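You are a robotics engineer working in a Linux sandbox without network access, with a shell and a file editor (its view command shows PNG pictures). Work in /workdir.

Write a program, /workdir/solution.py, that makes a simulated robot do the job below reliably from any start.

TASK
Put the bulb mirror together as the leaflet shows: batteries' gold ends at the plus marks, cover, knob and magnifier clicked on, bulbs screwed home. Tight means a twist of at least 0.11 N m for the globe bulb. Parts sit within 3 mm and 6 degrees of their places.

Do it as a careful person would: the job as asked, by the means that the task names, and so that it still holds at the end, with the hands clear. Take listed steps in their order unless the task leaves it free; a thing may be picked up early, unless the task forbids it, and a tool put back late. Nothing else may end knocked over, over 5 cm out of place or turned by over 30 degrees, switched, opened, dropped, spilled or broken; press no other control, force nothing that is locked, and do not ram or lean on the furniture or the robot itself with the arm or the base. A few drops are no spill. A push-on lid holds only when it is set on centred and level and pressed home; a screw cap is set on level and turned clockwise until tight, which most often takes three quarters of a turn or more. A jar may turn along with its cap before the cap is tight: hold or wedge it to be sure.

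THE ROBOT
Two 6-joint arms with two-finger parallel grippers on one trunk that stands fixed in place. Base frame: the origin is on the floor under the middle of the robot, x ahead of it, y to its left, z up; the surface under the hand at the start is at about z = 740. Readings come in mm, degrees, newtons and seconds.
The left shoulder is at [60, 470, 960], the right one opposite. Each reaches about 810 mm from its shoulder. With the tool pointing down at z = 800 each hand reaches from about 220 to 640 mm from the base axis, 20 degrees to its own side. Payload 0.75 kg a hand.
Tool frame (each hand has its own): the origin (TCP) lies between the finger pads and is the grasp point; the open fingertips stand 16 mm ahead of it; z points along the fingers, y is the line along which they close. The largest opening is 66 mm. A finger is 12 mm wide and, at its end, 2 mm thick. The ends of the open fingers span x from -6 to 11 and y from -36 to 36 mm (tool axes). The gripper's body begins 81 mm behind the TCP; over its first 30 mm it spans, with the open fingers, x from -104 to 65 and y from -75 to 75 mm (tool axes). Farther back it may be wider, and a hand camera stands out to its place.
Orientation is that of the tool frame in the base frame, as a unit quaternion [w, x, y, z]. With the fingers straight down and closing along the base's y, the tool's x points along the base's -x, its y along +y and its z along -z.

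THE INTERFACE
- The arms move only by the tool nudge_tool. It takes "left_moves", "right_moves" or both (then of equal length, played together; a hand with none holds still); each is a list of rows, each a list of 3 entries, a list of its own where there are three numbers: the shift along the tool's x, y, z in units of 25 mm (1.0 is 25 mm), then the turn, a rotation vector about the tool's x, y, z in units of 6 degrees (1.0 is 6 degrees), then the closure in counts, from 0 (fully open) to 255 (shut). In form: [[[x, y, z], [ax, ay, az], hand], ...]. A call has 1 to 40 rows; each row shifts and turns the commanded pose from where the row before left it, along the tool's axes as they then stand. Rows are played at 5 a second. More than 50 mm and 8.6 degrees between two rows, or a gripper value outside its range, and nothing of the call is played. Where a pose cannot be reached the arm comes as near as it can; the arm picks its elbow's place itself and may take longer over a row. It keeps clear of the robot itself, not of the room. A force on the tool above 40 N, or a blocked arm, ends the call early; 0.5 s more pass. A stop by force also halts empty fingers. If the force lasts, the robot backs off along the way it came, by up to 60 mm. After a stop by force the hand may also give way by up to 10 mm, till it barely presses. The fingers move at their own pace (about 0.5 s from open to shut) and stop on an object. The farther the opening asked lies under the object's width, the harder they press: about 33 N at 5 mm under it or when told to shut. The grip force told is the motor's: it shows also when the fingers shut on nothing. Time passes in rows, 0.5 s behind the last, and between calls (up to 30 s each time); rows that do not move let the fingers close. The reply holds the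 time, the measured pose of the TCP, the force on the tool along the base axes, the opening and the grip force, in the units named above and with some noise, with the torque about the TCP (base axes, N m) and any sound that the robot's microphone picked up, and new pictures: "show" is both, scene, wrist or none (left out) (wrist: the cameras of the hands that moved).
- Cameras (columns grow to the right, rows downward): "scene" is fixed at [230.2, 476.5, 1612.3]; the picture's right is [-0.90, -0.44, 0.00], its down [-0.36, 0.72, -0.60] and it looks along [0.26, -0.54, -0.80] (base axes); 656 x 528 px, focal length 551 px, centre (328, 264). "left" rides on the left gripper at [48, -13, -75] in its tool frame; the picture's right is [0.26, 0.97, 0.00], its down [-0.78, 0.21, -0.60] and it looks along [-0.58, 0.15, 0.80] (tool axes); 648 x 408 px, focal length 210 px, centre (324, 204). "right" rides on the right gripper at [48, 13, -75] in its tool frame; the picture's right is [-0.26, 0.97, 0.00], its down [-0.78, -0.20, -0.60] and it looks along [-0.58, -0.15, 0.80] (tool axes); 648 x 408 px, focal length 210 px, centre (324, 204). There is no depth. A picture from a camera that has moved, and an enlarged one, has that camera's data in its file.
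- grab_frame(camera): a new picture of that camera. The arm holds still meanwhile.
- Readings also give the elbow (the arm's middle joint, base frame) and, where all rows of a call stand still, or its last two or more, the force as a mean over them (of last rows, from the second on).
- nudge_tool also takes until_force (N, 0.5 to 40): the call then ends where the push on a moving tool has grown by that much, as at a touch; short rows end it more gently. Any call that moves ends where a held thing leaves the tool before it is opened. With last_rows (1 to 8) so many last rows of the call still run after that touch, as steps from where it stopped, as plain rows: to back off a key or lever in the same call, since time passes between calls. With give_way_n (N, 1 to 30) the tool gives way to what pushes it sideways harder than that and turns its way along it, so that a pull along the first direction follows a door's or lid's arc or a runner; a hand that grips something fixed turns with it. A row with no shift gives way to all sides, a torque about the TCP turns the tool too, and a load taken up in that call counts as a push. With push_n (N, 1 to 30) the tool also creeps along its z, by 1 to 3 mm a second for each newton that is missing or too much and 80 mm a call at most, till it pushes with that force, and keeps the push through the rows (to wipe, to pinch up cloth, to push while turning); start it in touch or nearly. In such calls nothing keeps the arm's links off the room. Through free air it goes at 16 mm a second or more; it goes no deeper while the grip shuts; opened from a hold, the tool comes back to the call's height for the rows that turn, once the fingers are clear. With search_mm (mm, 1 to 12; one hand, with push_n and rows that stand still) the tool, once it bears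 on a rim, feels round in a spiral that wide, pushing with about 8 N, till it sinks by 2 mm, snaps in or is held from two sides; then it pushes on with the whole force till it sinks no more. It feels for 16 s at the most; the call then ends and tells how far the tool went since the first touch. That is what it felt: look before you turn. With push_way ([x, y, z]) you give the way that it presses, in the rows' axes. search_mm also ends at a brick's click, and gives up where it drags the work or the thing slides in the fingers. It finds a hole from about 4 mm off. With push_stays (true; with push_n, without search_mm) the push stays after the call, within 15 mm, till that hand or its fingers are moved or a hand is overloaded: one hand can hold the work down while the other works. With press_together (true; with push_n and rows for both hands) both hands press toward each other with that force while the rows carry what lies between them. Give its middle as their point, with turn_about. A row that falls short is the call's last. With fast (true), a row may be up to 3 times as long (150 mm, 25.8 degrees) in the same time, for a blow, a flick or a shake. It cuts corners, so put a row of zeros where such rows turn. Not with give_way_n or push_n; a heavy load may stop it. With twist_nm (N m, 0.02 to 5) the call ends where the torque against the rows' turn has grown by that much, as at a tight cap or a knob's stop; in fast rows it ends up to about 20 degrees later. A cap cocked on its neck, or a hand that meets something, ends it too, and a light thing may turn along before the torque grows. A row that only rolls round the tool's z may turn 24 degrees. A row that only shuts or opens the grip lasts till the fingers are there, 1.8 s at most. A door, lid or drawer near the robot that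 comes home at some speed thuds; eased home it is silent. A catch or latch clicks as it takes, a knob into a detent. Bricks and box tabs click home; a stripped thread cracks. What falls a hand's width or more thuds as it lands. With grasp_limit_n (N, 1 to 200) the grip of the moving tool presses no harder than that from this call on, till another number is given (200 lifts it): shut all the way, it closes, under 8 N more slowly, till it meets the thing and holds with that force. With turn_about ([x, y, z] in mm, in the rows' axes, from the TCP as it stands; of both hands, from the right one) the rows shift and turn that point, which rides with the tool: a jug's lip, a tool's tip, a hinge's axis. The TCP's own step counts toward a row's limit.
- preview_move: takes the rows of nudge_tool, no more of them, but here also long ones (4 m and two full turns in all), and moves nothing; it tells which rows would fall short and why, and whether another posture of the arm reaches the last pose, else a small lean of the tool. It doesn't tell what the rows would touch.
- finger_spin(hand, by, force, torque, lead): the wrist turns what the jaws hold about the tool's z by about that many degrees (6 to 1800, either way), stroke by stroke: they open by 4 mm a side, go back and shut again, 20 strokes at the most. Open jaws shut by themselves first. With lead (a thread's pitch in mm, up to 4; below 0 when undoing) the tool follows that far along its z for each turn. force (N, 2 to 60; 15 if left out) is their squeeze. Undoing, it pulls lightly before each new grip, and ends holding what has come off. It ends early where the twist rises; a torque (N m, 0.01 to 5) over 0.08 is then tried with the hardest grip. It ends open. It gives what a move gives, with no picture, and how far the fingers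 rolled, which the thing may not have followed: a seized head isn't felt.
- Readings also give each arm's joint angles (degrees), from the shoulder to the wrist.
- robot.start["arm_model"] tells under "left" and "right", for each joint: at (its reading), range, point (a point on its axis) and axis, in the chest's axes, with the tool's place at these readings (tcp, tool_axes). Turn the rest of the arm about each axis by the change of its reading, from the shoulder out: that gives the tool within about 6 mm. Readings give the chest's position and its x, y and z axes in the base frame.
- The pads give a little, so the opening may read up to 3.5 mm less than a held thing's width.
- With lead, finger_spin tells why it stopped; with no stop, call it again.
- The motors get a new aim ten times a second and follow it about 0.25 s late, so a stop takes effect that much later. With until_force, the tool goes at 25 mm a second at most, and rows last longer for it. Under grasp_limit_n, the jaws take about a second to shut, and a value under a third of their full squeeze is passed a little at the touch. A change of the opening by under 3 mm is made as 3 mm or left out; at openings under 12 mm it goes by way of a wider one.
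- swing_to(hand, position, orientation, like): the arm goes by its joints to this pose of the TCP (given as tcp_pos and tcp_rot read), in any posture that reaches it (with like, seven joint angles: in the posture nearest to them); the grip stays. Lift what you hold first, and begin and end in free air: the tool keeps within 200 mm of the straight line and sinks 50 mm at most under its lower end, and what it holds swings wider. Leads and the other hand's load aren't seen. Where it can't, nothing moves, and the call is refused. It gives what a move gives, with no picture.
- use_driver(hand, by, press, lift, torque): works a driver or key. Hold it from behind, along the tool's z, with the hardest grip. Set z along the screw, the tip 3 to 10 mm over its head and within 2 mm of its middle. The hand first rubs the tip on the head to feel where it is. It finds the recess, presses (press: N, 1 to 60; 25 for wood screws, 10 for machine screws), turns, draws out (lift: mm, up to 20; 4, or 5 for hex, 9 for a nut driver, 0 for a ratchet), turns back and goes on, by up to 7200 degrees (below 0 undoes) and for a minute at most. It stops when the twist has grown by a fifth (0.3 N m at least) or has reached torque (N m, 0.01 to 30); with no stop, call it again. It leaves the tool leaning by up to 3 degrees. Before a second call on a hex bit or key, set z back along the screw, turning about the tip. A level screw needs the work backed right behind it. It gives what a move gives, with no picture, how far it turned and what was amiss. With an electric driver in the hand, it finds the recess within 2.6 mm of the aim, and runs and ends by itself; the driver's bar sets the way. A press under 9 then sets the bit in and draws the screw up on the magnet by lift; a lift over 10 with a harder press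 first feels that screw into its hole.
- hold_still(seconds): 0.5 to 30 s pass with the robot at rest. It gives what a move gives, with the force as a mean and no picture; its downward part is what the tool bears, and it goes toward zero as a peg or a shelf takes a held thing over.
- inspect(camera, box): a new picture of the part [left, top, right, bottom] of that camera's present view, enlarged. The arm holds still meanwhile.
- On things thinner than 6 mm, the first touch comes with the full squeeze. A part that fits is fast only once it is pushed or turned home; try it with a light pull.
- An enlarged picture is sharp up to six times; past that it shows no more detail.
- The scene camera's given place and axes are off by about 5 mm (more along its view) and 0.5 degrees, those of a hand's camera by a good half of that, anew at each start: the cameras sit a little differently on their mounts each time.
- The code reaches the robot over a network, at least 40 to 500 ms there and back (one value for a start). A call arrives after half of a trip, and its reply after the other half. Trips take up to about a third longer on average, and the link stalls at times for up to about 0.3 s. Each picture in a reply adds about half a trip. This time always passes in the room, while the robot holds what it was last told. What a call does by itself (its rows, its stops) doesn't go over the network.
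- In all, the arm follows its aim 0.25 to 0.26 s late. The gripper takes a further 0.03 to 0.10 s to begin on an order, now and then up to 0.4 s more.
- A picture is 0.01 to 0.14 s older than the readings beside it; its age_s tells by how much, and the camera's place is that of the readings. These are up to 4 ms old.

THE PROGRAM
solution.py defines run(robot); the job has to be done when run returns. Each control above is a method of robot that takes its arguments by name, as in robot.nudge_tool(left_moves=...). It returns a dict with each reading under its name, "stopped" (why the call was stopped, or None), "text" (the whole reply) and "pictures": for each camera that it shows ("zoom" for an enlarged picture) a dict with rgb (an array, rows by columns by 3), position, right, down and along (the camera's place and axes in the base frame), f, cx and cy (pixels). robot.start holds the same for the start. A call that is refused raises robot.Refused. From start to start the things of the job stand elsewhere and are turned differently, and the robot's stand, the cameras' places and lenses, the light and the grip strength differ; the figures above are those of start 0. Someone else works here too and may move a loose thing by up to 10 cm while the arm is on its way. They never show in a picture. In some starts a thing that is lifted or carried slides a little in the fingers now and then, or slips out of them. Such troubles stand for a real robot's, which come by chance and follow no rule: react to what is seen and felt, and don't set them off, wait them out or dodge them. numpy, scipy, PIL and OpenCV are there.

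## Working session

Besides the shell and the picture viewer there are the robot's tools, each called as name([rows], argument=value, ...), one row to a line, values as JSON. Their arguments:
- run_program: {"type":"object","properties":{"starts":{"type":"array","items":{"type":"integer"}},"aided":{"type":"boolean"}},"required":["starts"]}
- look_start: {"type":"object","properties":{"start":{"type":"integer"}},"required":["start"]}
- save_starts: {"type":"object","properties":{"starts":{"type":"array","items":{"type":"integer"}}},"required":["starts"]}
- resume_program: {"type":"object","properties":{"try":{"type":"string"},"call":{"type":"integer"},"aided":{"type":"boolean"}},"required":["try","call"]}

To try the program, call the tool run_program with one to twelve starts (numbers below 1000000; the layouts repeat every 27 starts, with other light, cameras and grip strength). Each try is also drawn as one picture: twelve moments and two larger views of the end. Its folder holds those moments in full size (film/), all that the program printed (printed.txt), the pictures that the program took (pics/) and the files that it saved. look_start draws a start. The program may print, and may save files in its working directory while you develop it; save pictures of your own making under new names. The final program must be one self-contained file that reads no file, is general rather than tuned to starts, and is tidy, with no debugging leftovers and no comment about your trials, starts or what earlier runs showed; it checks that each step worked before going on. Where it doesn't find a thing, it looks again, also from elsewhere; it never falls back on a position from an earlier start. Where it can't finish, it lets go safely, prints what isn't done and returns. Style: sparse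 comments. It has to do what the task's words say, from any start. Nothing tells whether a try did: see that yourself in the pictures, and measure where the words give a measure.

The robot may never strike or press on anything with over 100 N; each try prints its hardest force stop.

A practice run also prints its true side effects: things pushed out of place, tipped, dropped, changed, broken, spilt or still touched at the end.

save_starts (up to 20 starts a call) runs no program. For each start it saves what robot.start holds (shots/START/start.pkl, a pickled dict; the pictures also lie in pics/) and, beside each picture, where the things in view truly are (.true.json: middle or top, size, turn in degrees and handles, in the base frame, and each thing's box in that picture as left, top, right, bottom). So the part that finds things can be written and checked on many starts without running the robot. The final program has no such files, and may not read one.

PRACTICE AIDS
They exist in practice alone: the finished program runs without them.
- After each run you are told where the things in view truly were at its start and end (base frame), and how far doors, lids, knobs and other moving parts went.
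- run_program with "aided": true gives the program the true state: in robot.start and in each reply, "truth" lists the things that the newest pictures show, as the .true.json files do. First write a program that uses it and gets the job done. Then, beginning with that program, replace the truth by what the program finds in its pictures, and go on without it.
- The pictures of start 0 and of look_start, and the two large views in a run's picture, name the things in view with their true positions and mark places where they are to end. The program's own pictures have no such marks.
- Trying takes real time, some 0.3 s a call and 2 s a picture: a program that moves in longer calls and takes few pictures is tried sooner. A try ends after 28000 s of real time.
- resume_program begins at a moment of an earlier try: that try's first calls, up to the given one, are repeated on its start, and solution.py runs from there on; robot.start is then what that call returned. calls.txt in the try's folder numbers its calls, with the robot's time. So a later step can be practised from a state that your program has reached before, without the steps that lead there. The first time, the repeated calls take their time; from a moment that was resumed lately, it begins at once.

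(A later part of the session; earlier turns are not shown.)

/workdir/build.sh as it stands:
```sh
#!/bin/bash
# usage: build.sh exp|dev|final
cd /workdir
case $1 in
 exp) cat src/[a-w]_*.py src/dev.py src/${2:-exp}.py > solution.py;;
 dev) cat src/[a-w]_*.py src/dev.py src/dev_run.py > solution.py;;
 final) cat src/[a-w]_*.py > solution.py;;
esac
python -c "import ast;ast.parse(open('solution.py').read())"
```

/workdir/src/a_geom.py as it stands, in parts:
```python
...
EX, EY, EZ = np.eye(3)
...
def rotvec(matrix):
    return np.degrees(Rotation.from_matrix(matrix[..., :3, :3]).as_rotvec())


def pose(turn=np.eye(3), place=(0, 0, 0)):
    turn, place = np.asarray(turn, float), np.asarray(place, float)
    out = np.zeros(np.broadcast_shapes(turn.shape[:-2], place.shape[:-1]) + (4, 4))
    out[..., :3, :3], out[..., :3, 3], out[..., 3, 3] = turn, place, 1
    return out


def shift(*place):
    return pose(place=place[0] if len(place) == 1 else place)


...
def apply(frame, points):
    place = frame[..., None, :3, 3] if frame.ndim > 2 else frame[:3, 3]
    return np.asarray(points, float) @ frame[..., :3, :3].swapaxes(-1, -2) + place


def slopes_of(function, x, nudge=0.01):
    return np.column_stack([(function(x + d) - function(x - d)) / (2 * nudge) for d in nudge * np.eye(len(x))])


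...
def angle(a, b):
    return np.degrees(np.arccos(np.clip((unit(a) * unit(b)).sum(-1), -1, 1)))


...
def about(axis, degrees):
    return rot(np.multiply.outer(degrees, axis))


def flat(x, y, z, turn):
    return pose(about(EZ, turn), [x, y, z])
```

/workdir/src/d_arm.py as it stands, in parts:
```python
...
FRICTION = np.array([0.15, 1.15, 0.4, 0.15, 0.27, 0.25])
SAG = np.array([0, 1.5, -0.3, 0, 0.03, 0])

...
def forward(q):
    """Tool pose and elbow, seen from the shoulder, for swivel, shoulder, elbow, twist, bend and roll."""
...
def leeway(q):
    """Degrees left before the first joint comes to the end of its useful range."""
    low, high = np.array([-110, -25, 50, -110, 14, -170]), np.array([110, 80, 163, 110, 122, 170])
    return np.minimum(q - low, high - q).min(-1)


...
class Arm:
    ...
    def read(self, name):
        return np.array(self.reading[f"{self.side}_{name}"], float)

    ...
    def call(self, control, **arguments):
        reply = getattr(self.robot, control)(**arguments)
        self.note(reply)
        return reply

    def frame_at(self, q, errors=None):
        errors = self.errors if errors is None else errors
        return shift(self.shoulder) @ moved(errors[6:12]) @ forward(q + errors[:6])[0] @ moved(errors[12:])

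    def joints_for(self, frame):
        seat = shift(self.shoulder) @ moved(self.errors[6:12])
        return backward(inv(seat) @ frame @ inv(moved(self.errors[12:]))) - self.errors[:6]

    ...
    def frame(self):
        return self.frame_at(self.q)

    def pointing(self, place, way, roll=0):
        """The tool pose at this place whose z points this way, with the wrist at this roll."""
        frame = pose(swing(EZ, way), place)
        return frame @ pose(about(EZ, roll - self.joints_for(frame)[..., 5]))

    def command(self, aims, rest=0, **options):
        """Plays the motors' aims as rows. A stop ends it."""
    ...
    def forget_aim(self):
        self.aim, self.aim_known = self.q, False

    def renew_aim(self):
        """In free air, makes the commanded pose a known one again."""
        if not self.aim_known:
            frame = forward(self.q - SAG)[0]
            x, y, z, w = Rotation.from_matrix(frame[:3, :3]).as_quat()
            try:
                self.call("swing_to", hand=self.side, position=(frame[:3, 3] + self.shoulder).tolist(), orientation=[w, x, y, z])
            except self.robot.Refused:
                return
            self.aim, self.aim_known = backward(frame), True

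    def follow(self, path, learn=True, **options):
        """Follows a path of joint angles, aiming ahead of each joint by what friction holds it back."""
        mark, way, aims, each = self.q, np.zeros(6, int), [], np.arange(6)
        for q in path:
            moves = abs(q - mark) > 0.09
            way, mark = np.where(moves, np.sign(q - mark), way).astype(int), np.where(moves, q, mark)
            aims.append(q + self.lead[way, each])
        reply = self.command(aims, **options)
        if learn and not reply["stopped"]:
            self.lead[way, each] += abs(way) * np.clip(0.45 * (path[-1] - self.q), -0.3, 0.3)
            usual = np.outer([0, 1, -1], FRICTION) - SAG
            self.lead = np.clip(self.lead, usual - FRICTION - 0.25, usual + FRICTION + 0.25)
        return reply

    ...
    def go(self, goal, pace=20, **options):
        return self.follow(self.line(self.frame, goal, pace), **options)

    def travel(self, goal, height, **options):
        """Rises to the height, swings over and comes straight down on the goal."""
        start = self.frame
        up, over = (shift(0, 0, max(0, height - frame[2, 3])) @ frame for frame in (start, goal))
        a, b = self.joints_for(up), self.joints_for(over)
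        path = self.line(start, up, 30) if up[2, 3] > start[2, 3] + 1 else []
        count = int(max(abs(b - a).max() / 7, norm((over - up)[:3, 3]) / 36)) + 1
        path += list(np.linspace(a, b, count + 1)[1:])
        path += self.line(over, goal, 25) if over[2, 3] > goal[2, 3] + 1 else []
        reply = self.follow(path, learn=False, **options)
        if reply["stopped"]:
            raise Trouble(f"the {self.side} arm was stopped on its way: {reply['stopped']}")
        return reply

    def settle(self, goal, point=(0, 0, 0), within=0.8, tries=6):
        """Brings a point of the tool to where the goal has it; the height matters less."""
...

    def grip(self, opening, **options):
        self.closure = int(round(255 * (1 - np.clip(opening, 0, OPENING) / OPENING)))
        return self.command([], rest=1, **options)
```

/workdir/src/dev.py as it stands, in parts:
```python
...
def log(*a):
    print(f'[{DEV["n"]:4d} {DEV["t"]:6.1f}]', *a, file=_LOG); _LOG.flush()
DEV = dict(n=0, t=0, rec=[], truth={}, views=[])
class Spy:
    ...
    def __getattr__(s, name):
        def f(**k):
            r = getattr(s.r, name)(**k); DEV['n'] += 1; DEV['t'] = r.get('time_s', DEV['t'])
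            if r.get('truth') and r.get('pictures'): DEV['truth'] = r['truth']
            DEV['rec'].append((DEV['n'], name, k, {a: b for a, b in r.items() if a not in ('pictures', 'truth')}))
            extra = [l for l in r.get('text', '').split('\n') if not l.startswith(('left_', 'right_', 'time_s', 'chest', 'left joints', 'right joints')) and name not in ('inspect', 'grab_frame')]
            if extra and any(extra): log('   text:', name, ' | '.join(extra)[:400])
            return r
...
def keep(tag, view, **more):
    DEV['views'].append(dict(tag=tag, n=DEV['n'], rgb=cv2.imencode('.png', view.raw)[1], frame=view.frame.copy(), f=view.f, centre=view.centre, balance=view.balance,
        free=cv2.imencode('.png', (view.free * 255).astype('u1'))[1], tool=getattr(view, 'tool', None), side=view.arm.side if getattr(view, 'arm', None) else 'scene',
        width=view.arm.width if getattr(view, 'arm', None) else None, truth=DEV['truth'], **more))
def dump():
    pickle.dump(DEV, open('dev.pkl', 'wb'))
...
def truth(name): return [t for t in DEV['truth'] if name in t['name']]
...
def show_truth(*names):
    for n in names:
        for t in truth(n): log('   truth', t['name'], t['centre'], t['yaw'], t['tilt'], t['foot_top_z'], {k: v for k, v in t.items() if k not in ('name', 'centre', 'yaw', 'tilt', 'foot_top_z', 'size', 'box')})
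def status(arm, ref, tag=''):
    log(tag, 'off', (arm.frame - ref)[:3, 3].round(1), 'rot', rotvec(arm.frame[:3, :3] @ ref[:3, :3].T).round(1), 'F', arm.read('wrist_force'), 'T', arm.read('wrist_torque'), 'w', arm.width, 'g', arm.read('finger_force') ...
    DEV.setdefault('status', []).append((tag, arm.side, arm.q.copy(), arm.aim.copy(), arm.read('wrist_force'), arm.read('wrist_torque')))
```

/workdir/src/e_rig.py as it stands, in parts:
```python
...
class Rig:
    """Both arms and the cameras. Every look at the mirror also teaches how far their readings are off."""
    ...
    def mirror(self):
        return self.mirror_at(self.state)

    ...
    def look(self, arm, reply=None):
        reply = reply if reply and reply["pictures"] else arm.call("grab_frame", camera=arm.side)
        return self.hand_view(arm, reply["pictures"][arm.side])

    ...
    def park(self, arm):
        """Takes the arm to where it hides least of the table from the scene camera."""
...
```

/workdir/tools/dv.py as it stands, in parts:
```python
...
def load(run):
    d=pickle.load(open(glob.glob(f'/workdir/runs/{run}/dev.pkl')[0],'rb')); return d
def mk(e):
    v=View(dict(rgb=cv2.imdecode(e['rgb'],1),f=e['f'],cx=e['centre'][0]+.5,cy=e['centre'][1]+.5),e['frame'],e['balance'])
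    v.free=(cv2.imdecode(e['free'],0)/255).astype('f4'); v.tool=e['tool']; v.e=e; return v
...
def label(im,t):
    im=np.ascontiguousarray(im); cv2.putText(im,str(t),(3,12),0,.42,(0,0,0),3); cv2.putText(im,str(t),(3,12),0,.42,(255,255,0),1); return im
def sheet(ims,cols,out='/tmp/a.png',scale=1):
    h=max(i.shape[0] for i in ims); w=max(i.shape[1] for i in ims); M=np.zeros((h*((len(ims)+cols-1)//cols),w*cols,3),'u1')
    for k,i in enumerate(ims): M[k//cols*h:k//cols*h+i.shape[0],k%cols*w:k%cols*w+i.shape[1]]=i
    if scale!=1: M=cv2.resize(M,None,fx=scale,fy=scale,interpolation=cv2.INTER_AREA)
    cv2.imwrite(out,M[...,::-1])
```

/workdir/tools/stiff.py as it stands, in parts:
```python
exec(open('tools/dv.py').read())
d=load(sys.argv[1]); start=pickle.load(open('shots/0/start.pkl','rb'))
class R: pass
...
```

```bash
cd /workdir; sed -n '/CALIBRATED/,$p' runs/014_start0/log.txt | grep -v -E "globe bulb \[(52[16]|595|587|543)" | sed 's/  */ /g; s/\[ /[/g; s/ \]/]/g' | cut -c1-330
```

```text
[19 66.2] CALIBRATED
[24 79.4] grasp off [-0.2 0.2 0.8] rot [-0.3 -0.1 0.1] F [-2.1 -1.8 1.4] T [-0.08 0.13 0.04] w 66.1 g 0.1 e [-0.2 -0.22 0.31 0.65 -0.62 -0.75]
[25 81.1] shut off [0.6 0.7 0.6] rot [-0.2 -0.4 0.1] F [-0.5 0. 6.4] T [-0.12 0.16 -0.02] w 27.0 g 32.7 e [-0.22 -0.24 0.32 0.68 -0.29 -0.79]
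[26 83.3] truth dimmer knob [388.0, -292.0, 803.0] -58.0 1 [795.0, 811.0] {}
[26 83.3] lifted off [1.7 1.7 55.6] rot [0.1 -0.9 -0.2] F [0.2 0.2 -3.1] T [0.08 -0.11 -0.03] w 27.0 g 32.4 e [-0.07 -1.89 0.71 0.04 0.1 -0.38]
[27 87.1] fit_mirror right share 0.86 hits 96 innov [-0.11 -0.12 0. 0.09 0.27 0.17] resid [-0.1 -0.1 0. 0.1 0.08 0.19] M [525.04 -100.01 -90.06]
[31 92.5] above off [0.3 -0.6 11.3] rot [-0.2 -0.1 -0.5] F [2.1 1.4 -1.4] T [0.1 -0.08 0.01] w 27.0 g 33.0 e [-0.01 -2.44 0.29 0.26 0.1 -0.27]
[32 92.5] fit_mirror right share 0.91 hits 95 innov [-0.04 -0.03 -0.02 -0.14 0.4 0.68] resid [-0.03 -0.03 -0.02 -0.14 0.28 0.61] M [525.04 -100.01 -90.06]
[32 92.5] truth dimmer knob [434.0, -185.0, 786.0] -49.0 0 [778.0, 794.0] {}
[33 94.2] d+9 off [-0. 0.2 8.4] rot [0.3 -0. 0.] F [-0.3 -1.5 1.6] T [-0.02 0. 0.] w 27.0 g 32.7 e [0.07 -0.27 0.47 0.1 0.01 -0.16]
[34 95.2] d+6 off [0.2 -0.2 6.4] rot [0. 0.1 0.3] F [-2.2 -0.9 1.7] T [-0.02 0.15 -0.03] w 27.0 g 32.7 e [0.06 -0.25 0.66 -0.25 -0.11 0.47]
[35 96.3] d+3 off [-0.3 -0.6 1.8] rot [0.1 -0.1 0.2] F [0.9 1. 4.1] T [-0.07 0.09 0.] w 27.0 g 33.1 e [0.05 -0.25 0.27 -0.04 0.12 0.35]
[36 97.2] d+0 off [0.2 -0.2 1.7] rot [0.1 -0. 0.2] F [-2.4 -1.8 4.5] T [-0.07 0.13 0.] w 27.0 g 33.0 e [0.06 -0.05 0.74 -0.08 -0.11 0.39]
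[37 98.2] d-4 off [0.2 -0.2 1.9] rot [0.2 -0. 0.2] F [-6.8 -3.9 12.7] T [-0.17 0.3 -0.01] w 27.0 g 33.4 e [0.08 0.44 0.31 -0.14 -0.91 0.44]
[38 99.2] d-8 off [1. 0.3 1.] rot [0.4 -0.2 0.2] F [-8.2 -4.6 16.4] T [-0.17 0.24 -0.03] w 27.0 g 32.5 e [0.14 0.8 0.28 -0.43 -1.05 0.57]
[39 100.2] d-12 off [2. 1.6 -1.2] rot [0.5 -0.7 0.1] F [-5.4 -4. 16.7] T [-0.16 0.22 -0.02] w 26.7 g 32.8 e [0.13 1.01 0.27 -0.17 -0.8 0.17]
[40 101.2] d-16 off [2.8 1.8 -2.6] rot [0.6 -1. 0.1] F [-6.8 -5.7 20.2] T [-0.19 0.27 0.03] w 25.8 g 29.4 e [0. 1.38 0.36 0.09 -0.75 0.04]
[41 102.2] d-20 off [2.7 1.6 -3.4] rot [0.7 -0.8 0.1] F [-9.4 -6.2 27.2] T [-0.52 0.32 -0.11] w 25.8 g 29.8 e [0.08 1.77 0.36 -0.09 -1.2 0.23]
[42 103.2] d-25 off [2.8 1.7 -3.4] rot [0.7 -0.9 0.1] F [-17.2 -11.9 31.8] T [-0.13 0.45 0.] w 25.8 g 29.1 e [0.08 2.36 0.35 -0.26 -1.77 0.32]
[43 104.5] text: nudge_tool stops so far: 1, the hardest at 40 N | stopped in row 1 (right hand): the force on the tool passed its limit at 40 N (the readings are from after the stop); the commanded pose is now the measured one
[43 104.5] d-30 off [2.4 1.8 -3.2] rot [0.6 -1. 0.2] F [-0.8 -0.7 7.5] T [0.05 0.19 0.01] w 25.8 g 29.7 e [0. 0. 0. 0. 0. 0.]
[44 104.5] truth dimmer knob [433.0, -185.0, 774.0] -37.0 0 [766.0, 782.0] {}
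[45 106.0] text: nudge_tool stops so far: 1, the hardest at 40 N
[45 106.0] relax off [2.4 1.9 -3.] rot [0.6 -1. 0.1] F [-1.6 -0.3 -2.2] T [0.08 -0.07 -0.02] w 25.8 g 29.3 e [-0. -1.49 0.28 -0.01 -0.09 -0.15]
[46 107.2] text: nudge_tool stops so far: 1, the hardest at 40 N
[47 109.3] text: nudge_tool stops so far: 1, the hardest at 40 N
[47 109.3] truth dimmer knob [433.0, -185.0, 775.0] -36.0 0 [767.0, 783.0] {}
[47 109.3] truth bulb mirror [525.0, -100.0, 762.0] -90.0 0 [740.0, 784.0] {}
[47 109.3] truth mirror leaflet [846.0, -89.0, 873.0] -91.0 0 [740.0, 1005.0] {}
[48 110.7] text: nudge_tool stops so far: 1, the hardest at 40 N
[49 115.5] text: nudge_tool stops so far: 1, the hardest at 40 N
[50 116.7] text: nudge_tool stops so far: 1, the hardest at 40 N
[51 118.9] text: nudge_tool stops so far: 1, the hardest at 40 N
[52 120.6] text: nudge_tool stops so far: 1, the hardest at 40 N
[53 122.0] text: nudge_tool stops so far: 1, the hardest at 40 N
[54 123.0] text: nudge_tool stops so far: 1, the hardest at 40 N
[55 124.1] text: nudge_tool stops so far: 1, the hardest at 40 N
[55 124.1] grasp off [1.6 2.6 1.] rot [0.6 -0.4 -0.3] F [0.2 0.3 1.4] T [-0.04 0.07 0.04] w 65.8 g 0.1 e [-0.07 0.57 0.29 -1.41 0.45 0.88]
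[56 125.8] text: nudge_tool stops so far: 1, the hardest at 40 N
[56 125.8] shut off [1.2 2.7 0.9] rot [0.6 -0.3 -0.3] F [1. 0.2 7.3] T [-0.08 0.03 0.] w 54.5 g 32.7 e [-0.11 0.55 0.27 -1.32 0.32 0.78]
[57 128.0] text: nudge_tool stops so far: 1, the hardest at 40 N
[57 128.0] truth round magnifier [507.0, -515.0, 809.0] 6.0 2 [798.0, 820.0] {}
[57 128.0] lifted off [2.4 5.7 54.7] rot [1.4 -0.7 -1.2] F [-0.5 0. -3.1] T [-0.02 -0.14 -0.06] w 54.5 g 32.5 e [0.02 -1.65 0.52 -1.12 0.13 0.52]
[58 133.2] text: nudge_tool stops so far: 1, the hardest at 40 N
[58 133.2] fit_mirror right share 0.83 hits 269 innov [-0.05 -0.02 0.03 -0.15 -0.21 -0.24] resid [-0.04 -0.02 0.03 -0.1 -0.18 -0.22] M [525.04 -100.01 -90.05]
[59 135.6] text: nudge_tool stops so far: 1, the hardest at 40 N
[60 136.6] text: nudge_tool stops so far: 1, the hardest at 40 N
[61 137.6] text: nudge_tool stops so far: 1, the hardest at 40 N
[61 137.6] above off [0.3 -0.2 10.6] rot [0. 0.1 -0.5] F [-0.5 -0.1 -2.3] T [0.07 -0.13 0.03] w 54.5 g 32.8 e [0.08 -2.11 -0.29 0.18 -0.09 -0.01]
[62 137.6] fit_mirror right share 0.83 hits 234 innov [0.2 -0.03 -0. -0.23 0.21 -0.08] resid [0.18 -0.03 -0. -0.19 0.2 -0.06] M [525.04 -100.01 -90.05]
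[62 137.6] truth round magnifier [509.0, -144.0, 786.0] 49.0 1 [776.0, 796.0] {}
[63 139.7] text: nudge_tool stops so far: 1, the hardest at 40 N
[63 139.7] d+9 off [2.5 -0.3 11.5] rot [0.1 -0.3 0.3] F [4.9 3.9 -1.5] T [-0.05 0.14 -0.04] w 54.5 g 32.7 e [0.26 -1.46 -0.64 -0.33 -0.21 0.14]
[64 140.7] text: nudge_tool stops so far: 1, the hardest at 40 N
[64 140.7] d+6 off [1.2 0.5 8.4] rot [0.1 -0.2 -0.] F [0.3 0. 6.7] T [-0.14 0.12 0.09] w 54.5 g 32.7 e [0.16 0.6 -0.52 0.26 -0.24 0.22]
[65 141.7] text: nudge_tool stops so far: 1, the hardest at 40 N
[65 141.7] d+3 off [1.2 0.5 8.2] rot [0.1 -0.2 -0.] F [-1.4 -0.1 12.4] T [-0.2 0.2 0.01] w 54.5 g 32.5 e [0.03 0.87 -0.57 0.02 -0.55 0.02]
[66 142.7] text: nudge_tool stops so far: 1, the hardest at 40 N
[66 142.7] d+0 off [1.2 0.5 8.2] rot [0.1 -0.2 -0.] F [-3.7 -2.7 11.7] T [-0.15 0.24 0.02] w 54.5 g 32.8 e [0.03 1.13 -0.65 0.02 -0.89 0.02]
[67 143.6] text: nudge_tool stops so far: 1, the hardest at 40 N
[67 143.6] d-4 off [1.7 0.9 8.] rot [0.2 -0.4 -0.] F [-5.4 -3.6 15.2] T [-0.2 0.3 0.] w 54.5 g 32.7 e [0.02 1.5 -0.71 0.06 -1.11 -0.]
[68 144.6] text: nudge_tool stops so far: 1, the hardest at 40 N
[68 144.6] d-8 off [1.8 1. 2.6] rot [0.3 -0.2 0.] F [-7.1 -4.9 13.4] T [0.05 -0.02 0.] w 54.5 g 33.0 e [0.08 1.3 -0.8 -0.15 -1.07 0.15]
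[69 145.7] text: nudge_tool stops so far: 1, the hardest at 40 N
[69 145.7] d-12 off [1.8 1.2 2.5] rot [0. -0.5 0.1] F [-9. -4.9 19.7] T [-0.03 0.2 -0.03] w 54.5 g 32.3 e [-0.08 1.66 -0.9 -0.2 -1.52 0.18]
[70 146.7] text: nudge_tool heard: snap | stops so far: 1, the hardest at 40 N
[70 146.7] d-16 off [0.9 0.6 0.7] rot [0.1 -0.4 -0.2] F [-8.9 -7. 23.4] T [-0.46 0.19 0.04] w 54.5 g 32.1 e [-0.04 2.18 -0.31 0.39 -1.41 -0.3]
[71 147.7] text: nudge_tool stops so far: 1, the hardest at 40 N
[71 147.7] d-20 off [0.9 0.7 0.7] rot [0.2 -0.5 -0.2] F [-19.8 -14.1 24.4] T [-0.45 -0.29 -0.04] w 54.5 g 32.9 e [-0.04 2.57 -0.36 0.39 -1.83 -0.58]
[72 148.6] text: nudge_tool stops so far: 1, the hardest at 40 N
[72 148.6] d-25 off [1.1 0.4 0.6] rot [0.4 -0.4 -0.1] F [-21.8 -13.9 27.9] T [-0.5 -0.12 -0.01] w 54.5 g 33.0 e [0.06 3.11 -0.28 0.17 -2.23 -0.26]
[73 149.8] text: nudge_tool stops so far: 2, the hardest at 44 N | stopped in row 1 (right hand): the force on the tool passed its limit at 44 N (the readings are from after the stop); the commanded pose is now the measured one
[73 149.8] d-30 off [1.2 1.2 -0.] rot [0.2 -0.4 -0.1] F [-3.8 -2.7 2.3] T [0.19 -0.08 0.01] w 54.5 g 32.6 e [0. 0. 0. 0. 0. 0.]
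[74 149.8] truth round magnifier [509.0, -144.0, 777.0] 50.0 1 [766.0, 787.0] {}
[75 151.3] text: nudge_tool stops so far: 2, the hardest at 44 N
[75 151.3] relax off [1.1 1.1 -0.2] rot [0.2 -0.4 -0.2] F [-0.2 -0.4 -5.9] T [0.19 -0.1 -0.01] w 54.5 g 32.4 e [-0. -1.49 0.34 -0. -0.03 -0.14]
[76 152.5] text: nudge_tool stops so far: 2, the hardest at 44 N
[77 154.8] text: nudge_tool stops so far: 2, the hardest at 44 N
[77 154.8] truth round magnifier [509.0, -144.0, 777.0] 50.0 0 [767.0, 787.0] {}
[77 154.8] truth bulb mirror [525.0, -100.0, 762.0] -90.0 0 [740.0, 784.0] {}
[77 154.8] truth mirror leaflet [846.0, -89.0, 873.0] -91.0 0 [740.0, 1005.0] {}
[78 159.8] text: nudge_tool stops so far: 2, the hardest at 44 N
[79 160.9] text: nudge_tool stops so far: 2, the hardest at 44 N
[80 163.1] text: nudge_tool stops so far: 2, the hardest at 44 N
[81 164.8] text: nudge_tool stops so far: 2, the hardest at 44 N
[82 165.8] text: nudge_tool stops so far: 2, the hardest at 44 N
[83 166.9] text: nudge_tool stops so far: 2, the hardest at 44 N
[84 167.8] text: nudge_tool stops so far: 2, the hardest at 44 N
[84 167.8] grasp off [1. 1.8 1.1] rot [1. -0.2 -0.1] F [4.8 -0.1 -1.9] T [0.04 0.14 0.] w 66.1 g 0.1 e [0.4 -1.48 -0.27 -3. -0.43 2.6]
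[85 169.6] text: nudge_tool stops so far: 2, the hardest at 44 N
[85 169.6] shut off [1.4 2. 1.4] rot [1.1 -0.4 -0.2] F [5. 0. -0.3] T [0.01 0.15 0.04] w 33.9 g 32.7 e [0.38 -1.45 -0.23 -3.1 -0.25 2.57]
[86 171.8] text: nudge_tool stops so far: 2, the hardest at 44 N
[86 171.8] truth bulb mirror [525.0, -100.0, 762.0] -90.0 0 [740.0, 784.0] {}
[86 171.8] truth globe bulb [582.0, -513.0, 827.0] -86.0 1 [796.0, 858.0] {}
[86 171.8] truth bulb tray [530.0, -454.0, 749.0] -85.0 0 [740.0, 759.0] {}
[86 171.8] lifted off [2.6 2.5 52.4] rot [2.1 -1. -0.5] F [0.4 -0.1 -2.3] T [-0.03 -0.15 -0.03] w 33.9 g 33.1 e [0.33 -1.64 0.8 -2.82 0.7 2.36]
[87 176.3] text: nudge_tool stops so far: 2, the hardest at 44 N
[87 176.3] fit_mirror right share 0.70 hits 117 innov [-0.1 -0.03 0.12 -0.3 -0.53 0.55] resid None M [525.04 -100.01 -90.05]
[88 178.6] text: nudge_tool stops so far: 2, the hardest at 44 N
[89 179.7] text: nudge_tool stops so far: 2, the hardest at 44 N
[90 180.7] text: nudge_tool stops so far: 2, the hardest at 44 N
[91 181.7] text: nudge_tool stops so far: 2, the hardest at 44 N
[91 181.7] above off [0. 0.2 20.5] rot [0.2 -0.1 -0.1] F [-4. -2.7 1.6] T [-0.03 0.15 -0.03] w 33.9 g 32.9 e [0. 0.88 0.42 -0.1 -0.11 -0.01]
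[92 181.7] fit_mirror right share 0.59 hits 80 innov [0.04 -0.04 0.13 -0.24 0.81 0.7] resid None M [525.04 -100.01 -90.05]
[92 181.7] truth bulb mirror [525.0, -100.0, 762.0] -90.0 0 [740.0, 784.0] {}
[92 181.7] truth globe bulb [551.0, -220.0, 819.0] -47.0 10 [786.0, 853.0] {}
[92 181.7] truth bulb tray [530.0, -454.0, 749.0] -85.0 0 [740.0, 759.0] {}
[93 183.6] text: nudge_tool stops so far: 2, the hardest at 44 N
[93 183.6] d+16 off [1.6 0.8 19.2] rot [0.4 -0.4 0.1] F [-0.7 -0.4 2.2] T [-0.06 0.13 -0.03] w 33.9 g 32.9 e [0.08 1.06 0.17 -0.82 -0.07 0.45]
[94 184.6] text: nudge_tool stops so far: 2, the hardest at 44 N
[94 184.6] d+13 off [1. 0.5 15.5] rot [0.3 -0.5 0.1] F [-1.5 1. 8.1] T [-0.17 0.16 -0.02] w 33.9 g 32.8 e [0.05 1.1 -0.09 -0.64 0.19 0.81]
[95 185.6] text: nudge_tool stops so far: 2, the hardest at 44 N
[95 185.6] d+10 off [1.3 0.6 15.6] rot [0.5 -0.5 -0.4] F [-5. -2.1 5.7] T [-0.01 0.1 0.02] w 33.9 g 33.0 e [0.02 1.43 0.37 -0.46 0.09 0.07]
[96 186.7] text: nudge_tool stops so far: 2, the hardest at 44 N
[96 186.7] d+7 off [2.7 1.7 15.7] rot [0.6 -0.9 -0.1] F [-4. -2. 8.7] T [-0.2 0.18 -0.03] w 33.9 g 32.8 e [0. 1.63 0.16 -0.11 -0.09 0.02]
[97 187.6] text: nudge_tool stops so far: 2, the hardest at 44 N
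[97 187.6] d+4 off [3.9 2.3 15.4] rot [0.8 -1.3 0.2] F [-1.8 -0.8 13.] T [-0.14 0.24 -0.05] w 33.9 g 33.2 e [0.06 1.86 -0.36 -0.86 0.15 0.6]
[98 188.6] text: nudge_tool stops so far: 2, the hardest at 44 N
[98 188.6] d+1 off [4.4 2.3 15.6] rot [1. -1.7 -0.2] F [-0.1 0.1 14.7] T [-0.11 0.17 -0.01] w 33.9 g 33.0 e [-0.01 2.27 -0.17 -0.34 0.51 0.18]
[99 189.6] text: nudge_tool stops so far: 2, the hardest at 44 N
[99 189.6] d-2 off [5.2 3.2 15.6] rot [1. -1.8 -0.2] F [-6.5 -2.7 12.3] T [0. -0.01 -0.03] w 33.9 g 32.0 e [-0.09 2.45 0.02 0.26 0.39 -0.52]
[100 190.6] text: nudge_tool stops so far: 2, the hardest at 44 N
[100 190.6] d-5 off [6.6 3.9 15.5] rot [1.1 -2.2 -0.2] F [-1. -1.2 16.1] T [-0.13 0.15 0.03] w 33.9 g 32.6 e [-0.08 2.67 -0.6 0.17 -0.02 -0.45]
[101 190.6] truth bulb mirror [525.0, -100.0, 762.0] -90.0 0 [740.0, 784.0] {}
[101 190.6] truth globe bulb [557.0, -216.0, 815.0] -46.0 10 [780.0, 849.0] {}
[101 190.6] truth bulb tray [530.0, -454.0, 749.0] -85.0 0 [740.0, 759.0] {}
[102 192.3] text: nudge_tool stops so far: 2, the hardest at 44 N
[102 192.3] relax off [7.2 4. 17.] rot [1.6 -2.3 0.] F [1.9 1.2 -2.3] T [-0.04 0.05 0.04] w 33.9 g 32.9 e [0.18 -1.32 0.41 -0.91 0.27 1.02]
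[103 193.4] text: nudge_tool stops so far: 2, the hardest at 44 N
[104 195.6] text: nudge_tool stops so far: 2, the hardest at 44 N
[104 195.6] truth bulb mirror [525.0, -100.0, 762.0] -90.0 0 [740.0, 784.0] {}
[104 195.6] truth globe bulb [514.0, -230.0, 781.0] 155.0 70 [749.0, 812.0] {}
[104 195.6] truth bulb tray [530.0, -454.0, 749.0] -85.0 0 [740.0, 759.0] {}
[104 195.6] truth bulb mirror [525.0, -100.0, 762.0] -90.0 0 [740.0, 784.0] {}
[104 195.6] truth mirror leaflet [846.0, -89.0, 873.0] -91.0 0 [740.0, 1005.0] {}
[105 198.6] text: nudge_tool stops so far: 2, the hardest at 44 N
[105 198.6] truth bulb mirror [525.0, -100.0, 762.0] -90.0 0 [740.0, 784.0] {}
[105 198.6] truth globe bulb [514.0, -230.0, 781.0] 155.0 70 [749.0, 812.0] {}
[105 198.6] truth bulb tray [530.0, -454.0, 749.0] -85.0 0 [740.0, 759.0] {}
[106 200.4] text: nudge_tool stops so far: 2, the hardest at 44 N
[107 201.4] text: nudge_tool stops so far: 2, the hardest at 44 N
[108 202.5] text: nudge_tool stops so far: 2, the hardest at 44 N
[109 203.6] text: nudge_tool stops so far: 2, the hardest at 44 N
[110 204.6] text: nudge_tool stops so far: 2, the hardest at 44 N
[111 205.7] text: nudge_tool stops so far: 2, the hardest at 44 N
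[111 205.7] regrasp off [-0.3 0.3 0.] rot [0. -0.1 0.3] F [-0.6 0.4 0.5] T [0.02 -0.09 0.01] w 54.8 g 0.0 e [-0.05 0.79 -0.35 -0.22 0.36 0.16]
[111 205.7] REGRASP
[112 210.4] text: finger_spin stops so far: 2, the hardest at 44 N | fingers rolled: 0.0 | strokes: 0 | stopped: the jaws are shut, and hold nothing
[112 210.4] spin off [-3. -1. -3.1] rot [-0.3 0.6 0.3] F [-3.3 -1.5 1.] T [0.02 0. -0.02] w 0.0 g 5.2 e [-0.05 0.57 -0.14 -0.25 -0.02 0.17]
[113 210.4] truth bulb mirror [525.0, -100.0, 762.0] -90.0 0 [740.0, 784.0] {}
[113 210.4] truth globe bulb [514.0, -230.0, 781.0] 155.0 70 [749.0, 812.0] {}
[113 210.4] truth bulb tray [530.0, -454.0, 749.0] -85.0 0 [740.0, 759.0] {}
[114 213.2] text: finger_spin stops so far: 2, the hardest at 44 N | fingers rolled: 0.0 | strokes: 0 | stopped: the jaws are shut, and hold nothing
[114 213.2] spin off [-3. -0.9 -3.4] rot [-0.3 0.6 0.3] F [-2.7 -1.4 1.4] T [-0.01 0.04 0.] w 0.0 g 5.1 e [-0.05 0.56 -0.1 -0.26 0.07 0.18]
[115 213.2] truth bulb mirror [525.0, -100.0, 762.0] -90.0 0 [740.0, 784.0] {}
[115 213.2] truth globe bulb [514.0, -230.0, 781.0] 155.0 70 [749.0, 812.0] {}
[115 213.2] truth bulb tray [530.0, -454.0, 749.0] -85.0 0 [740.0, 759.0] {}
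[116 215.9] text: finger_spin stops so far: 2, the hardest at 44 N | fingers rolled: 0.0 | strokes: 0 | stopped: the jaws are shut, and hold nothing
[116 215.9] spin off [-3.1 -1.1 -3.9] rot [-0.2 0.7 0.3] F [1. -0.3 0.6] T [-0.04 0.04 0.] w 0.0 g 5.2 e [-0.01 0.48 -0.15 -0.35 -0.01 0.24]
[117 215.9] truth bulb mirror [525.0, -100.0, 762.0] -90.0 0 [740.0, 784.0] {}
[117 215.9] truth globe bulb [514.0, -230.0, 781.0] 155.0 70 [749.0, 812.0] {}
[117 215.9] truth bulb tray [530.0, -454.0, 749.0] -85.0 0 [740.0, 759.0] {}
[118 218.6] text: finger_spin stops so far: 2, the hardest at 44 N | fingers rolled: 0.0 | strokes: 0 | stopped: the jaws are shut, and hold nothing
[118 218.6] spin off [-3.2 -1.1 -4.4] rot [-0.3 0.8 0.3] F [-0.2 0.8 0.6] T [-0.01 0.04 0.01] w 0.0 g 4.9 e [-0.02 0.39 -0.24 -0.32 -0.11 0.22]
[119 218.6] truth bulb mirror [525.0, -100.0, 762.0] -90.0 0 [740.0, 784.0] {}
[119 218.6] truth globe bulb [514.0, -230.0, 781.0] 155.0 70 [749.0, 812.0] {}
[119 218.6] truth bulb tray [530.0, -454.0, 749.0] -85.0 0 [740.0, 759.0] {}
[120 221.4] text: finger_spin stops so far: 2, the hardest at 44 N | fingers rolled: 0.0 | strokes: 0 | stopped: the jaws are shut, and hold nothing
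[120 221.4] spin off [-3.4 -1.1 -4.7] rot [-0.3 0.8 0.3] F [-2.1 -0.2 0.3] T [-0.02 0.02 0.02] w 0.0 g 5.5 e [-0.02 0.39 -0.17 -0.33 -0.06 0.22]
[121 221.4] truth bulb mirror [525.0, -100.0, 762.0] -90.0 0 [740.0, 784.0] {}
[121 221.4] truth globe bulb [514.0, -230.0, 781.0] 155.0 70 [749.0, 812.0] {}
[121 221.4] truth bulb tray [530.0, -454.0, 749.0] -85.0 0 [740.0, 759.0] {}
```

```bash
cd /workdir; python - <<'E'
s=open('src/dev.py').read()
s=s.replace("'right joints')) and","'right joints', 'stops so far')) and")
open('src/dev.py','w').write(s)
exec(open('tools/dv.py').read())
d=load('014_start0'); V=[e for e in d['views'] if e['tag']!='mirror']; print([e['tag'] for e in V])
ims=[label(mk(e).raw[20:340,140:500].copy(),e['tag']) for e in V[:22]]
sheet([ims[i] for i in (0,1,2,3,4,6,7,8,9,10,11,13,14,15,16,17,18,19,20,21)],5,scale=.9)
# stiffness
r=type('R',(),dict(start=pickle.load(open('shots/0/start.pkl','rb'))))
D=[]
for tag,h,q,aim,F,Tq in d['status']:
    if tag[0]=='d' and (aim!=q).any() and len(D)<10:
        T=forward(q)[0]; J=slopes_of(lambda q: np.r_[(forward(q)[0]-T)[:3,3]/1000,np.radians(rotvec(forward(q)[0][:3,:3]@T[:3,:3].T))],q)*180/np.pi
        D.append(np.r_[aim-q,J.T@np.r_[F,Tq]])
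print(np.array(D)[:,[1,7,2,8,4,10]])
E
```

```text
['knob hover', 'knob low', 'knob held', 'knob over', 'knob above', 'knob pressed', 'knob left', 'magnifier hover', 'magnifier low', 'magnifier held', 'magnifier over', 'magnifier above', 'magnifier pressed', 'magnifier left', 'bulb hover', 'bulb low', 'bulb held', 'bulb over', 'bulb above', 'bulb pressed', 'bulb left', 'bulb regrasp', 'spun', 'spun', 'spun', 'spun', 'spun']
[[ -0.27  -0.55   0.47  -0.04   0.01   0.24]
 [ -0.25  -0.28   0.66  -0.58  -0.11   0.61]
 [ -0.25  -2.03   0.27   1.36   0.12  -0.13]
 [ -0.05  -1.44   0.74  -0.19  -0.11   0.77]
 [  0.44  -4.26   0.31  -0.23  -0.91   1.96]
 [  0.8   -5.78   0.28   0.13  -1.05   2.23]
 [  1.01  -6.41   0.27   1.21  -0.8    1.65]
 [  1.38  -7.62   0.36   1.19  -0.75   2.12]
 [  1.77 -10.25   0.36   1.72  -1.2    2.83]
 [  2.36 -10.84   0.35  -0.7   -1.77   4.66]]
```

View /tmp/a.png

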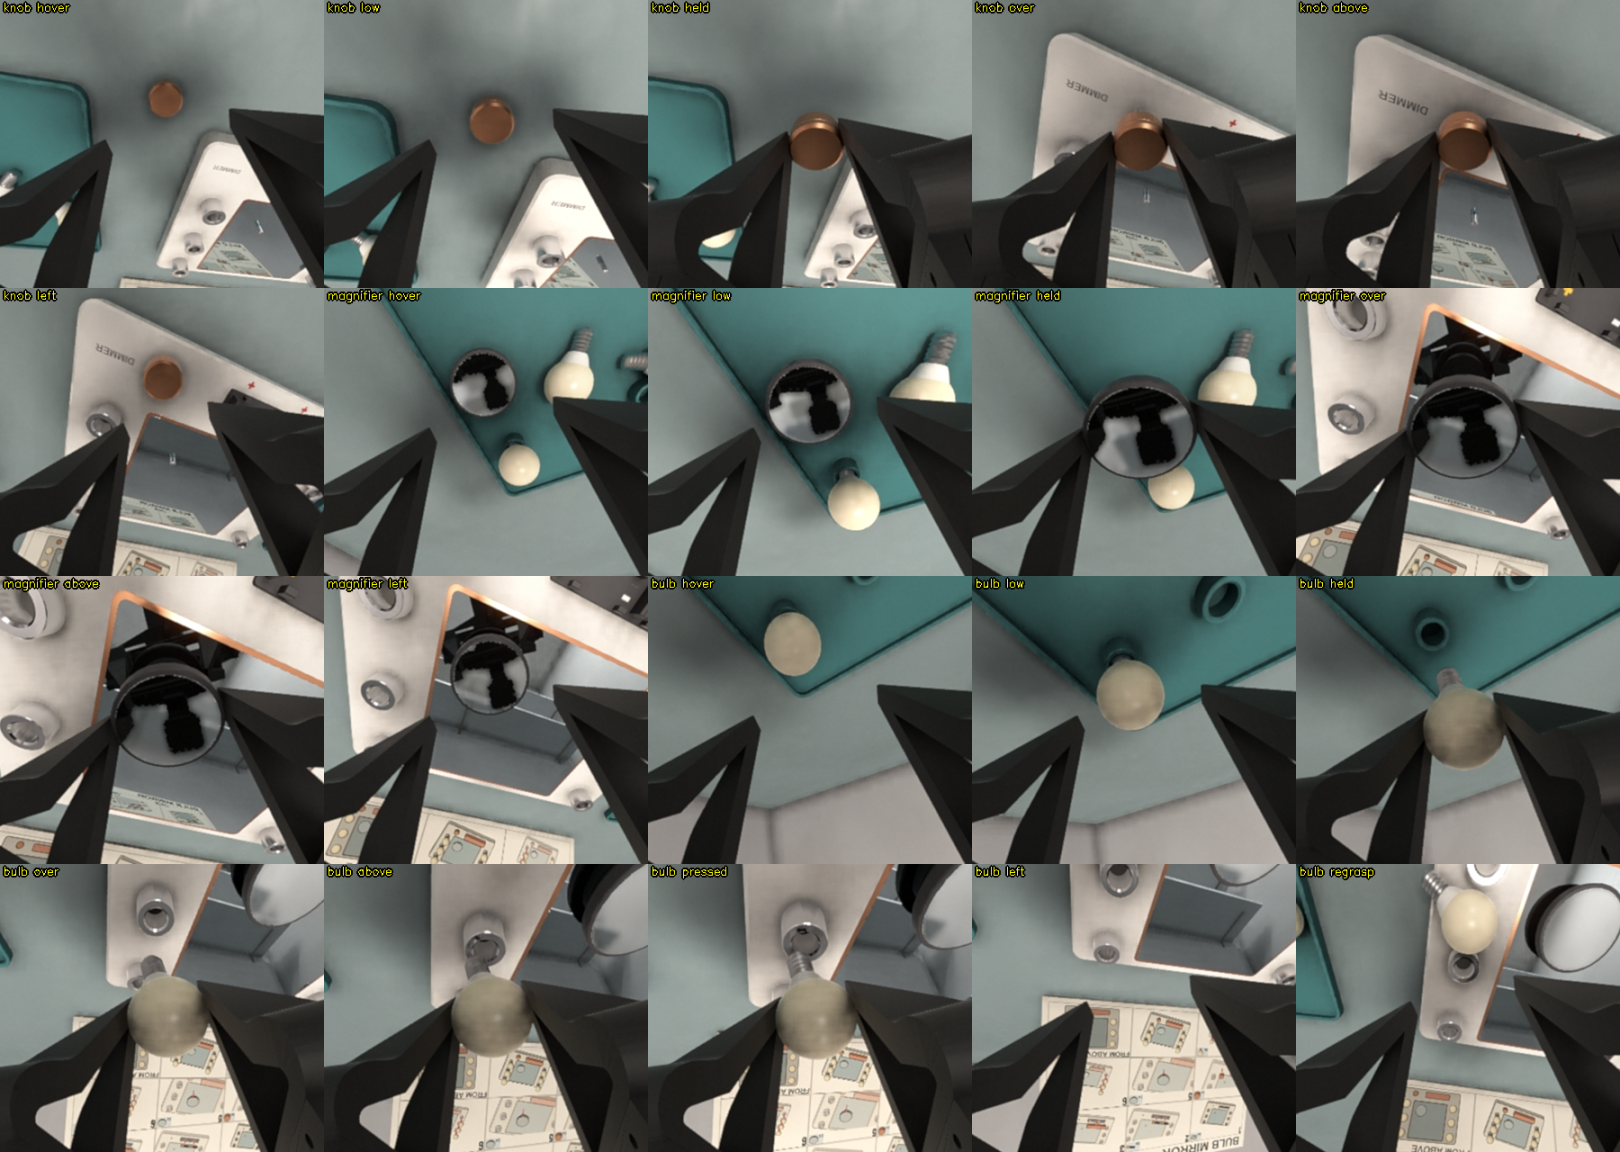

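```bash
cd /workdir
python - <<'E'
s=open('src/d_arm.py').read()
s=s.replace("SAG = np.array","STIFFNESS = np.array([2.3, 4.0, 3.0, 2.3, 2.3, 0.8])\nSAG = np.array")
s=s.replace('''        start = self.frame
        up, over =''','''        if not self.aim_known:
            self.go(shift(0, 0, max(0, min(height - self.frame[2, 3], 40))) @ self.frame, learn=False)
            self.renew_aim()
        start = self.frame
        up, over =''')
s=s.replace("        if learn and not reply","        if learn and self.aim_known and not reply")
s=s.replace('''    def grip(''','''    def bear(self, frame, point, force, **options):
        """Leans straight down with this force on what is under a point of the tool."""
        q = self.joints_for(frame)
        torque = -force * np.degrees(slopes_of(lambda x: apply(self.frame_at(x), point), q)[2]) / 1000
        return self.command([q - SAG + FRICTION * np.tanh(2 * torque) + torque / STIFFNESS], **options)

    def grip(''')
open('src/d_arm.py','w').write(s)
import pickle
d=pickle.load(open('runs/014_start0/dev.pkl','rb'))
import base64
open('src/state0.py','w').write('STATE0 = %r\n'%base64.b64encode(pickle.dumps(d['rig'])))
E
cat >> src/dev.py <<'E'
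def load_rig(robot, blob):
    import base64
    d = pickle.loads(base64.b64decode(blob)); rig = Rig(robot); rig.state[:] = d['state']; rig.spread[:] = d['spread']
    for a, e in zip(rig.arms, d['arms']): a.mount = e['mount']
    return rig
E
cat > src/exp.py <<'E'
DOWN = np.diag([-1., 1, -1])
def snap(rig, arm, tag, reply=None, **k):
    v = rig.look(arm, reply); keep(tag, v, **k); return v
def near(name, p):
    for t in truth(name):
        if norm(np.array(t['centre'][:2]) - p[:2]) < 60: log('   truth', t['name'], t['centre'], t['yaw'], t['tilt'], t['foot_top_z'])
def st(arm, ref, tag):
    log(tag, (arm.frame - ref)[:3, 3].round(1), 'rot', rotvec(arm.frame[:3, :3] @ ref[:3, :3].T).round(1), 'F', arm.read('wrist_force'), 'w', arm.width)
    DEV.setdefault('status', []).append((tag, arm.side, arm.q.copy(), arm.aim.copy(), arm.read('wrist_force'), arm.read('wrist_torque')))
def xplan(arm, P, T, contact, height, tilts, yaws, spins):
    G = np.array([shift(0, 0, height) @ pose(about(EZ, y) @ DOWN @ about(EY, t)) @ shift(-np.array(contact, float)) for t in tilts for y in yaws])
    pen = np.repeat(np.abs(tilts), len(yaws)) * .2
    Ts = T @ pose(about(EZ, np.array(spins, float)))
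    sc = np.minimum(np.minimum(leeway(arm.joints_for(P @ G))[None], leeway(arm.joints_for(Ts[:, None] @ G))), 4) - pen - abs(arm.joints_for(Ts[:, None] @ G)[..., 5]) * .003 - abs(arm.joints_for(P @ G)[..., 5]) * .003
    i, j = np.unravel_index(sc.argmax(), sc.shape); log('plan', sc.max(), arm.joints_for(P @ G[j]), arm.joints_for(Ts[i] @ G[j]), 'tilt', angle(G[j][:3, 2], -EZ))
    return P @ G[j], Ts[i] @ G[j], inv(G[j])
def xpick(rig, arm, G, name, opening=66):
    arm.closure = 0
    snap(rig, arm, name + ' hover', arm.travel(shift(0, 0, 75) @ G, 880, rest=2, show='wrist'))
    arm.grip(opening)
    snap(rig, arm, name + ' low', arm.go(shift(0, 0, 30) @ G, rest=2, show='wrist'))
    arm.go(shift(0, 0, 6) @ G); arm.settle(G, tries=3); st(arm, G, 'grasp')
    arm.grip(0); st(arm, G, 'shut'); here = arm.frame
    snap(rig, arm, name + ' held', arm.go(shift(0, 0, 50) @ arm.frame, rest=2, show='wrist')); near(name, G[:3, 3])
    return inv(G) @ here
def xover(rig, arm, S, name, above, point):
    v = snap(rig, arm, name + ' over', arm.travel(shift(0, 0, above + 25) @ S, 870, rest=2, show='wrist'))
    arm.go(shift(0, 0, above + 4) @ S); arm.settle(shift(0, 0, above) @ S, point); st(arm, S, 'above'); v = snap(rig, arm, name + ' above'); near(name, S[:3, 3])
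def xsearch(arm, S, force, mm=5):
    r = arm.call('nudge_tool', **{arm.side + '_moves': [[[0, 0, 0], [0, 0, 0], arm.closure]] * 3}, push_n=force, search_mm=mm, push_way=(-arm.frame[2, :3]).tolist()); arm.forget_aim(); st(arm, S, 'searched')
def xleave(rig, arm, name, opening):
    arm.grip(opening); here = arm.frame
    snap(rig, arm, name + ' left', arm.go(shift(0, 0, 45) @ here, rest=2, show='wrist', learn=False)); near(name, here[:3, 3]); arm.renew_aim()
TIP = np.array([2.9, 0, 16.7])
def xpress(rig, arm, S, top, name):
    arm.grip(0); G = pose(S[:3, :3], top) @ shift(-TIP)
    arm.go(shift(0, 0, 8) @ G); arm.go(shift(0, 0, 2) @ G)
    for f in (5, 10, 15, 20, 25, 30):
        r = arm.bear(G, TIP, f); st(arm, G, 'bear%d' % f)
        if 'heard' in r['text']: break
    snap(rig, arm, name + ' done', arm.go(shift(0, 0, 45) @ G, rest=2, show='wrist')); near(name, top); near('mirror', rig.mirror[:3, 3])
def run(robot):
    robot = Spy(robot)
    try:
        rig = load_rig(robot, STATE0); rig.park(rig.left); arm = rig.right; M = rig.mirror
        G, S, held = xplan(arm, flat(386, -294, 740, 0), M @ shift(85, -92, 1), (2.6, 0, 11), 9, [0], range(0, 360, 15), range(0, 360, 15))
        S = S @ xpick(rig, arm, G, 'knob', 45)
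        xover(rig, arm, shift(2, -2, 0) @ S, 'knob', 9, held[:3, 3]); xsearch(arm, S, 10); xleave(rig, arm, 'knob', 42)
        xpress(rig, arm, S, apply(M, [85, -92, 17]), 'knob')
        G, S, held = xplan(arm, flat(580, -515, 787, 0), M @ shift(118, 25, 45), (2.6, 0, 7), 0, [-27], range(0, 360, 10), range(0, 360, 10))
        S = S @ xpick(rig, arm, G, 'bulb', 56); tip = apply(held, [0, 0, -42])
        xover(rig, arm, S, 'bulb', 18, tip)
        for d in (13, 9, 5, 1):
            arm.follow([arm.joints_for(shift(0, 0, d) @ S)], learn=False); st(arm, S, 'd%+d' % d)
        snap(rig, arm, 'bulb in'); near('bulb', S[:3, 3])
        xleave(rig, arm, 'bulb', 54)
        G = arm.pointing(apply(M, [118, 25, 54]), -EZ, 0)
        snap(rig, arm, 'bulb regrasp', arm.travel(shift(0, 0, 40) @ G, 860, rest=2, show='wrist')); near('bulb', S[:3, 3])
        arm.go(shift(0, 0, 6) @ G); arm.settle(G); st(arm, G, 'regrasp')
        for k in range(5):
            r = arm.call('finger_spin', hand='right', by=360, force=15, torque=0.14, lead=2.8); st(arm, G, 'spin'); snap(rig, arm, 'spun'); near('bulb', S[:3, 3]); arm.forget_aim()
            if 'nothing' in r['text']: break
        arm.closure = 0; rig.park(arm); arm = rig.left
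        for P, x in ((flat(347, 133, 747, -170), -58.5), (flat(491, 73, 747, 1), -1.5)):
            G, S, held = xplan(arm, P, M @ shift(x, -92, 10), (2.6, 0, 11.5), 0, range(-40, 41, 2), [0, 180], [0])
            S = S @ xpick(rig, arm, G, 'battery', 32)
            xover(rig, arm, S, 'battery', 15, held[:3, 3])
            for d in (10, 6, 3):
                arm.follow([arm.joints_for(shift(0, 0, d) @ S)], learn=False); st(arm, S, 'd%+d' % d)
            for f in (4, 8, 12):
                arm.bear(shift(0, 0, (arm.frame - S)[2, 3]) @ S, held[:3, 3], f); st(arm, S, 'bear%d' % f)
            arm.follow([arm.q], learn=False); xleave(rig, arm, 'battery', 24)
            xpress(rig, arm, S, apply(M, [x, -92, 17]), 'battery')
        G, S, held = xplan(arm, flat(437, 219, 745, 106), M @ shift(-30, -92, 0), (2.6, 0, 9), 14, range(-40, 41, 2), [0, 180], [0, 180])
        S = S @ xpick(rig, arm, G, 'cover', 46)
        xover(rig, arm, S, 'cover', 20, held[:3, 3])
        for d in (15, 10, 6, 3):
            arm.follow([arm.joints_for(shift(0, 0, d) @ S)], learn=False); st(arm, S, 'd%+d' % d)
        for f in (4, 8, 12):
            arm.bear(shift(0, 0, (arm.frame - S)[2, 3]) @ S, held[:3, 3], f); st(arm, S, 'bear%d' % f)
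        arm.follow([arm.q], learn=False); xleave(rig, arm, 'cover', 42)
        xpress(rig, arm, S, apply(M, [-30, -92, 22]), 'cover')
    except Exception:
        log(traceback.format_exc()); print(traceback.format_exc())
    dump()
E
cat src/state0.py src/exp.py > src/exp2.py; ./build.sh exp exp2
cat > tools/lg <<'E'
#!/bin/bash
cat /workdir/runs/$1/log.txt | sed 's/  */ /g; s/\[ /[/g; s/ \]/]/g; s/\. /.0 /g; s/\.\]/]/g' | cut -c1-${2:-260}
E
chmod +x tools/lg
```

```text
(no output)
```

run_program(starts=[0], aided=true)

```text
start 0: the program ran to its end; ended at 469 s after 195 calls; force stops 4, the hardest at 46 N; side effects: none; picture: runs/015_start0/film.png
truly, at the start (base frame, mm): bulb mirror middle [525.0, -100.0, 762.0], turned -90.0 degrees; battery middle [347.0, 133.0, 747.0], turned -170.0 degrees; battery middle [491.0, 73.0, 747.0], turned 1.0 degrees; battery cover middle [437.0, 219.0, 756.0], turned 106.0 degrees; dimmer knob middle [386.0, -294.0, 748.0], turned -58.0 degrees; round magnifier middle [506.0, -521.0, 755.0], turned 7.0 degrees; globe bulb middle [526.0, 309.0, 762.0], turned 63.0 degrees; globe bulb middle [595.0, 297.0, 760.0], turned 105.0 degrees; globe bulb middle [587.0, 152.0, 775.0], turned -85.0 degrees; globe bulb middle [543.0, -378.0, 760.0], turned -85.0 degrees; globe bulb middle [521.0, -449.0, 760.0], turned -173.0 degrees; globe bulb middle [580.0, -515.0, 775.0], turned -85.0 degrees; battery tray middle [536.0, 213.0, 749.0], turned -85.0 degrees
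truly, at the end (base frame, mm): bulb mirror middle [523.0, -101.0, 762.0], turned -91.0 degrees; battery middle [492.0, 69.0, 747.0], turned 2.0 degrees; battery cover middle [431.0, -69.0, 777.0], turned -90.0 degrees; dimmer knob middle [430.0, -184.0, 774.0], turned -59.0 degrees; round magnifier middle [505.0, -521.0, 755.0], turned 6.0 degrees; globe bulb middle [529.0, 308.0, 761.0], turned 9.0 degrees; globe bulb middle [594.0, 297.0, 760.0], turned 105.0 degrees; globe bulb middle [587.0, 152.0, 775.0], turned -85.0 degrees; globe bulb middle [542.0, -378.0, 760.0], turned -85.0 degrees; globe bulb middle [520.0, -448.0, 760.0], turned -174.0 degrees; globe bulb middle [546.0, -219.0, 797.0], turned -43.0 degrees; battery tray middle [536.0, 213.0, 749.0], turned -85.0 degrees; bulb tray middle [529.0, -454.0, 749.0], turned -86.0 degrees; mirror leaflet middle [846.0, -89.0, 873.0], turned -91.0 degrees
```

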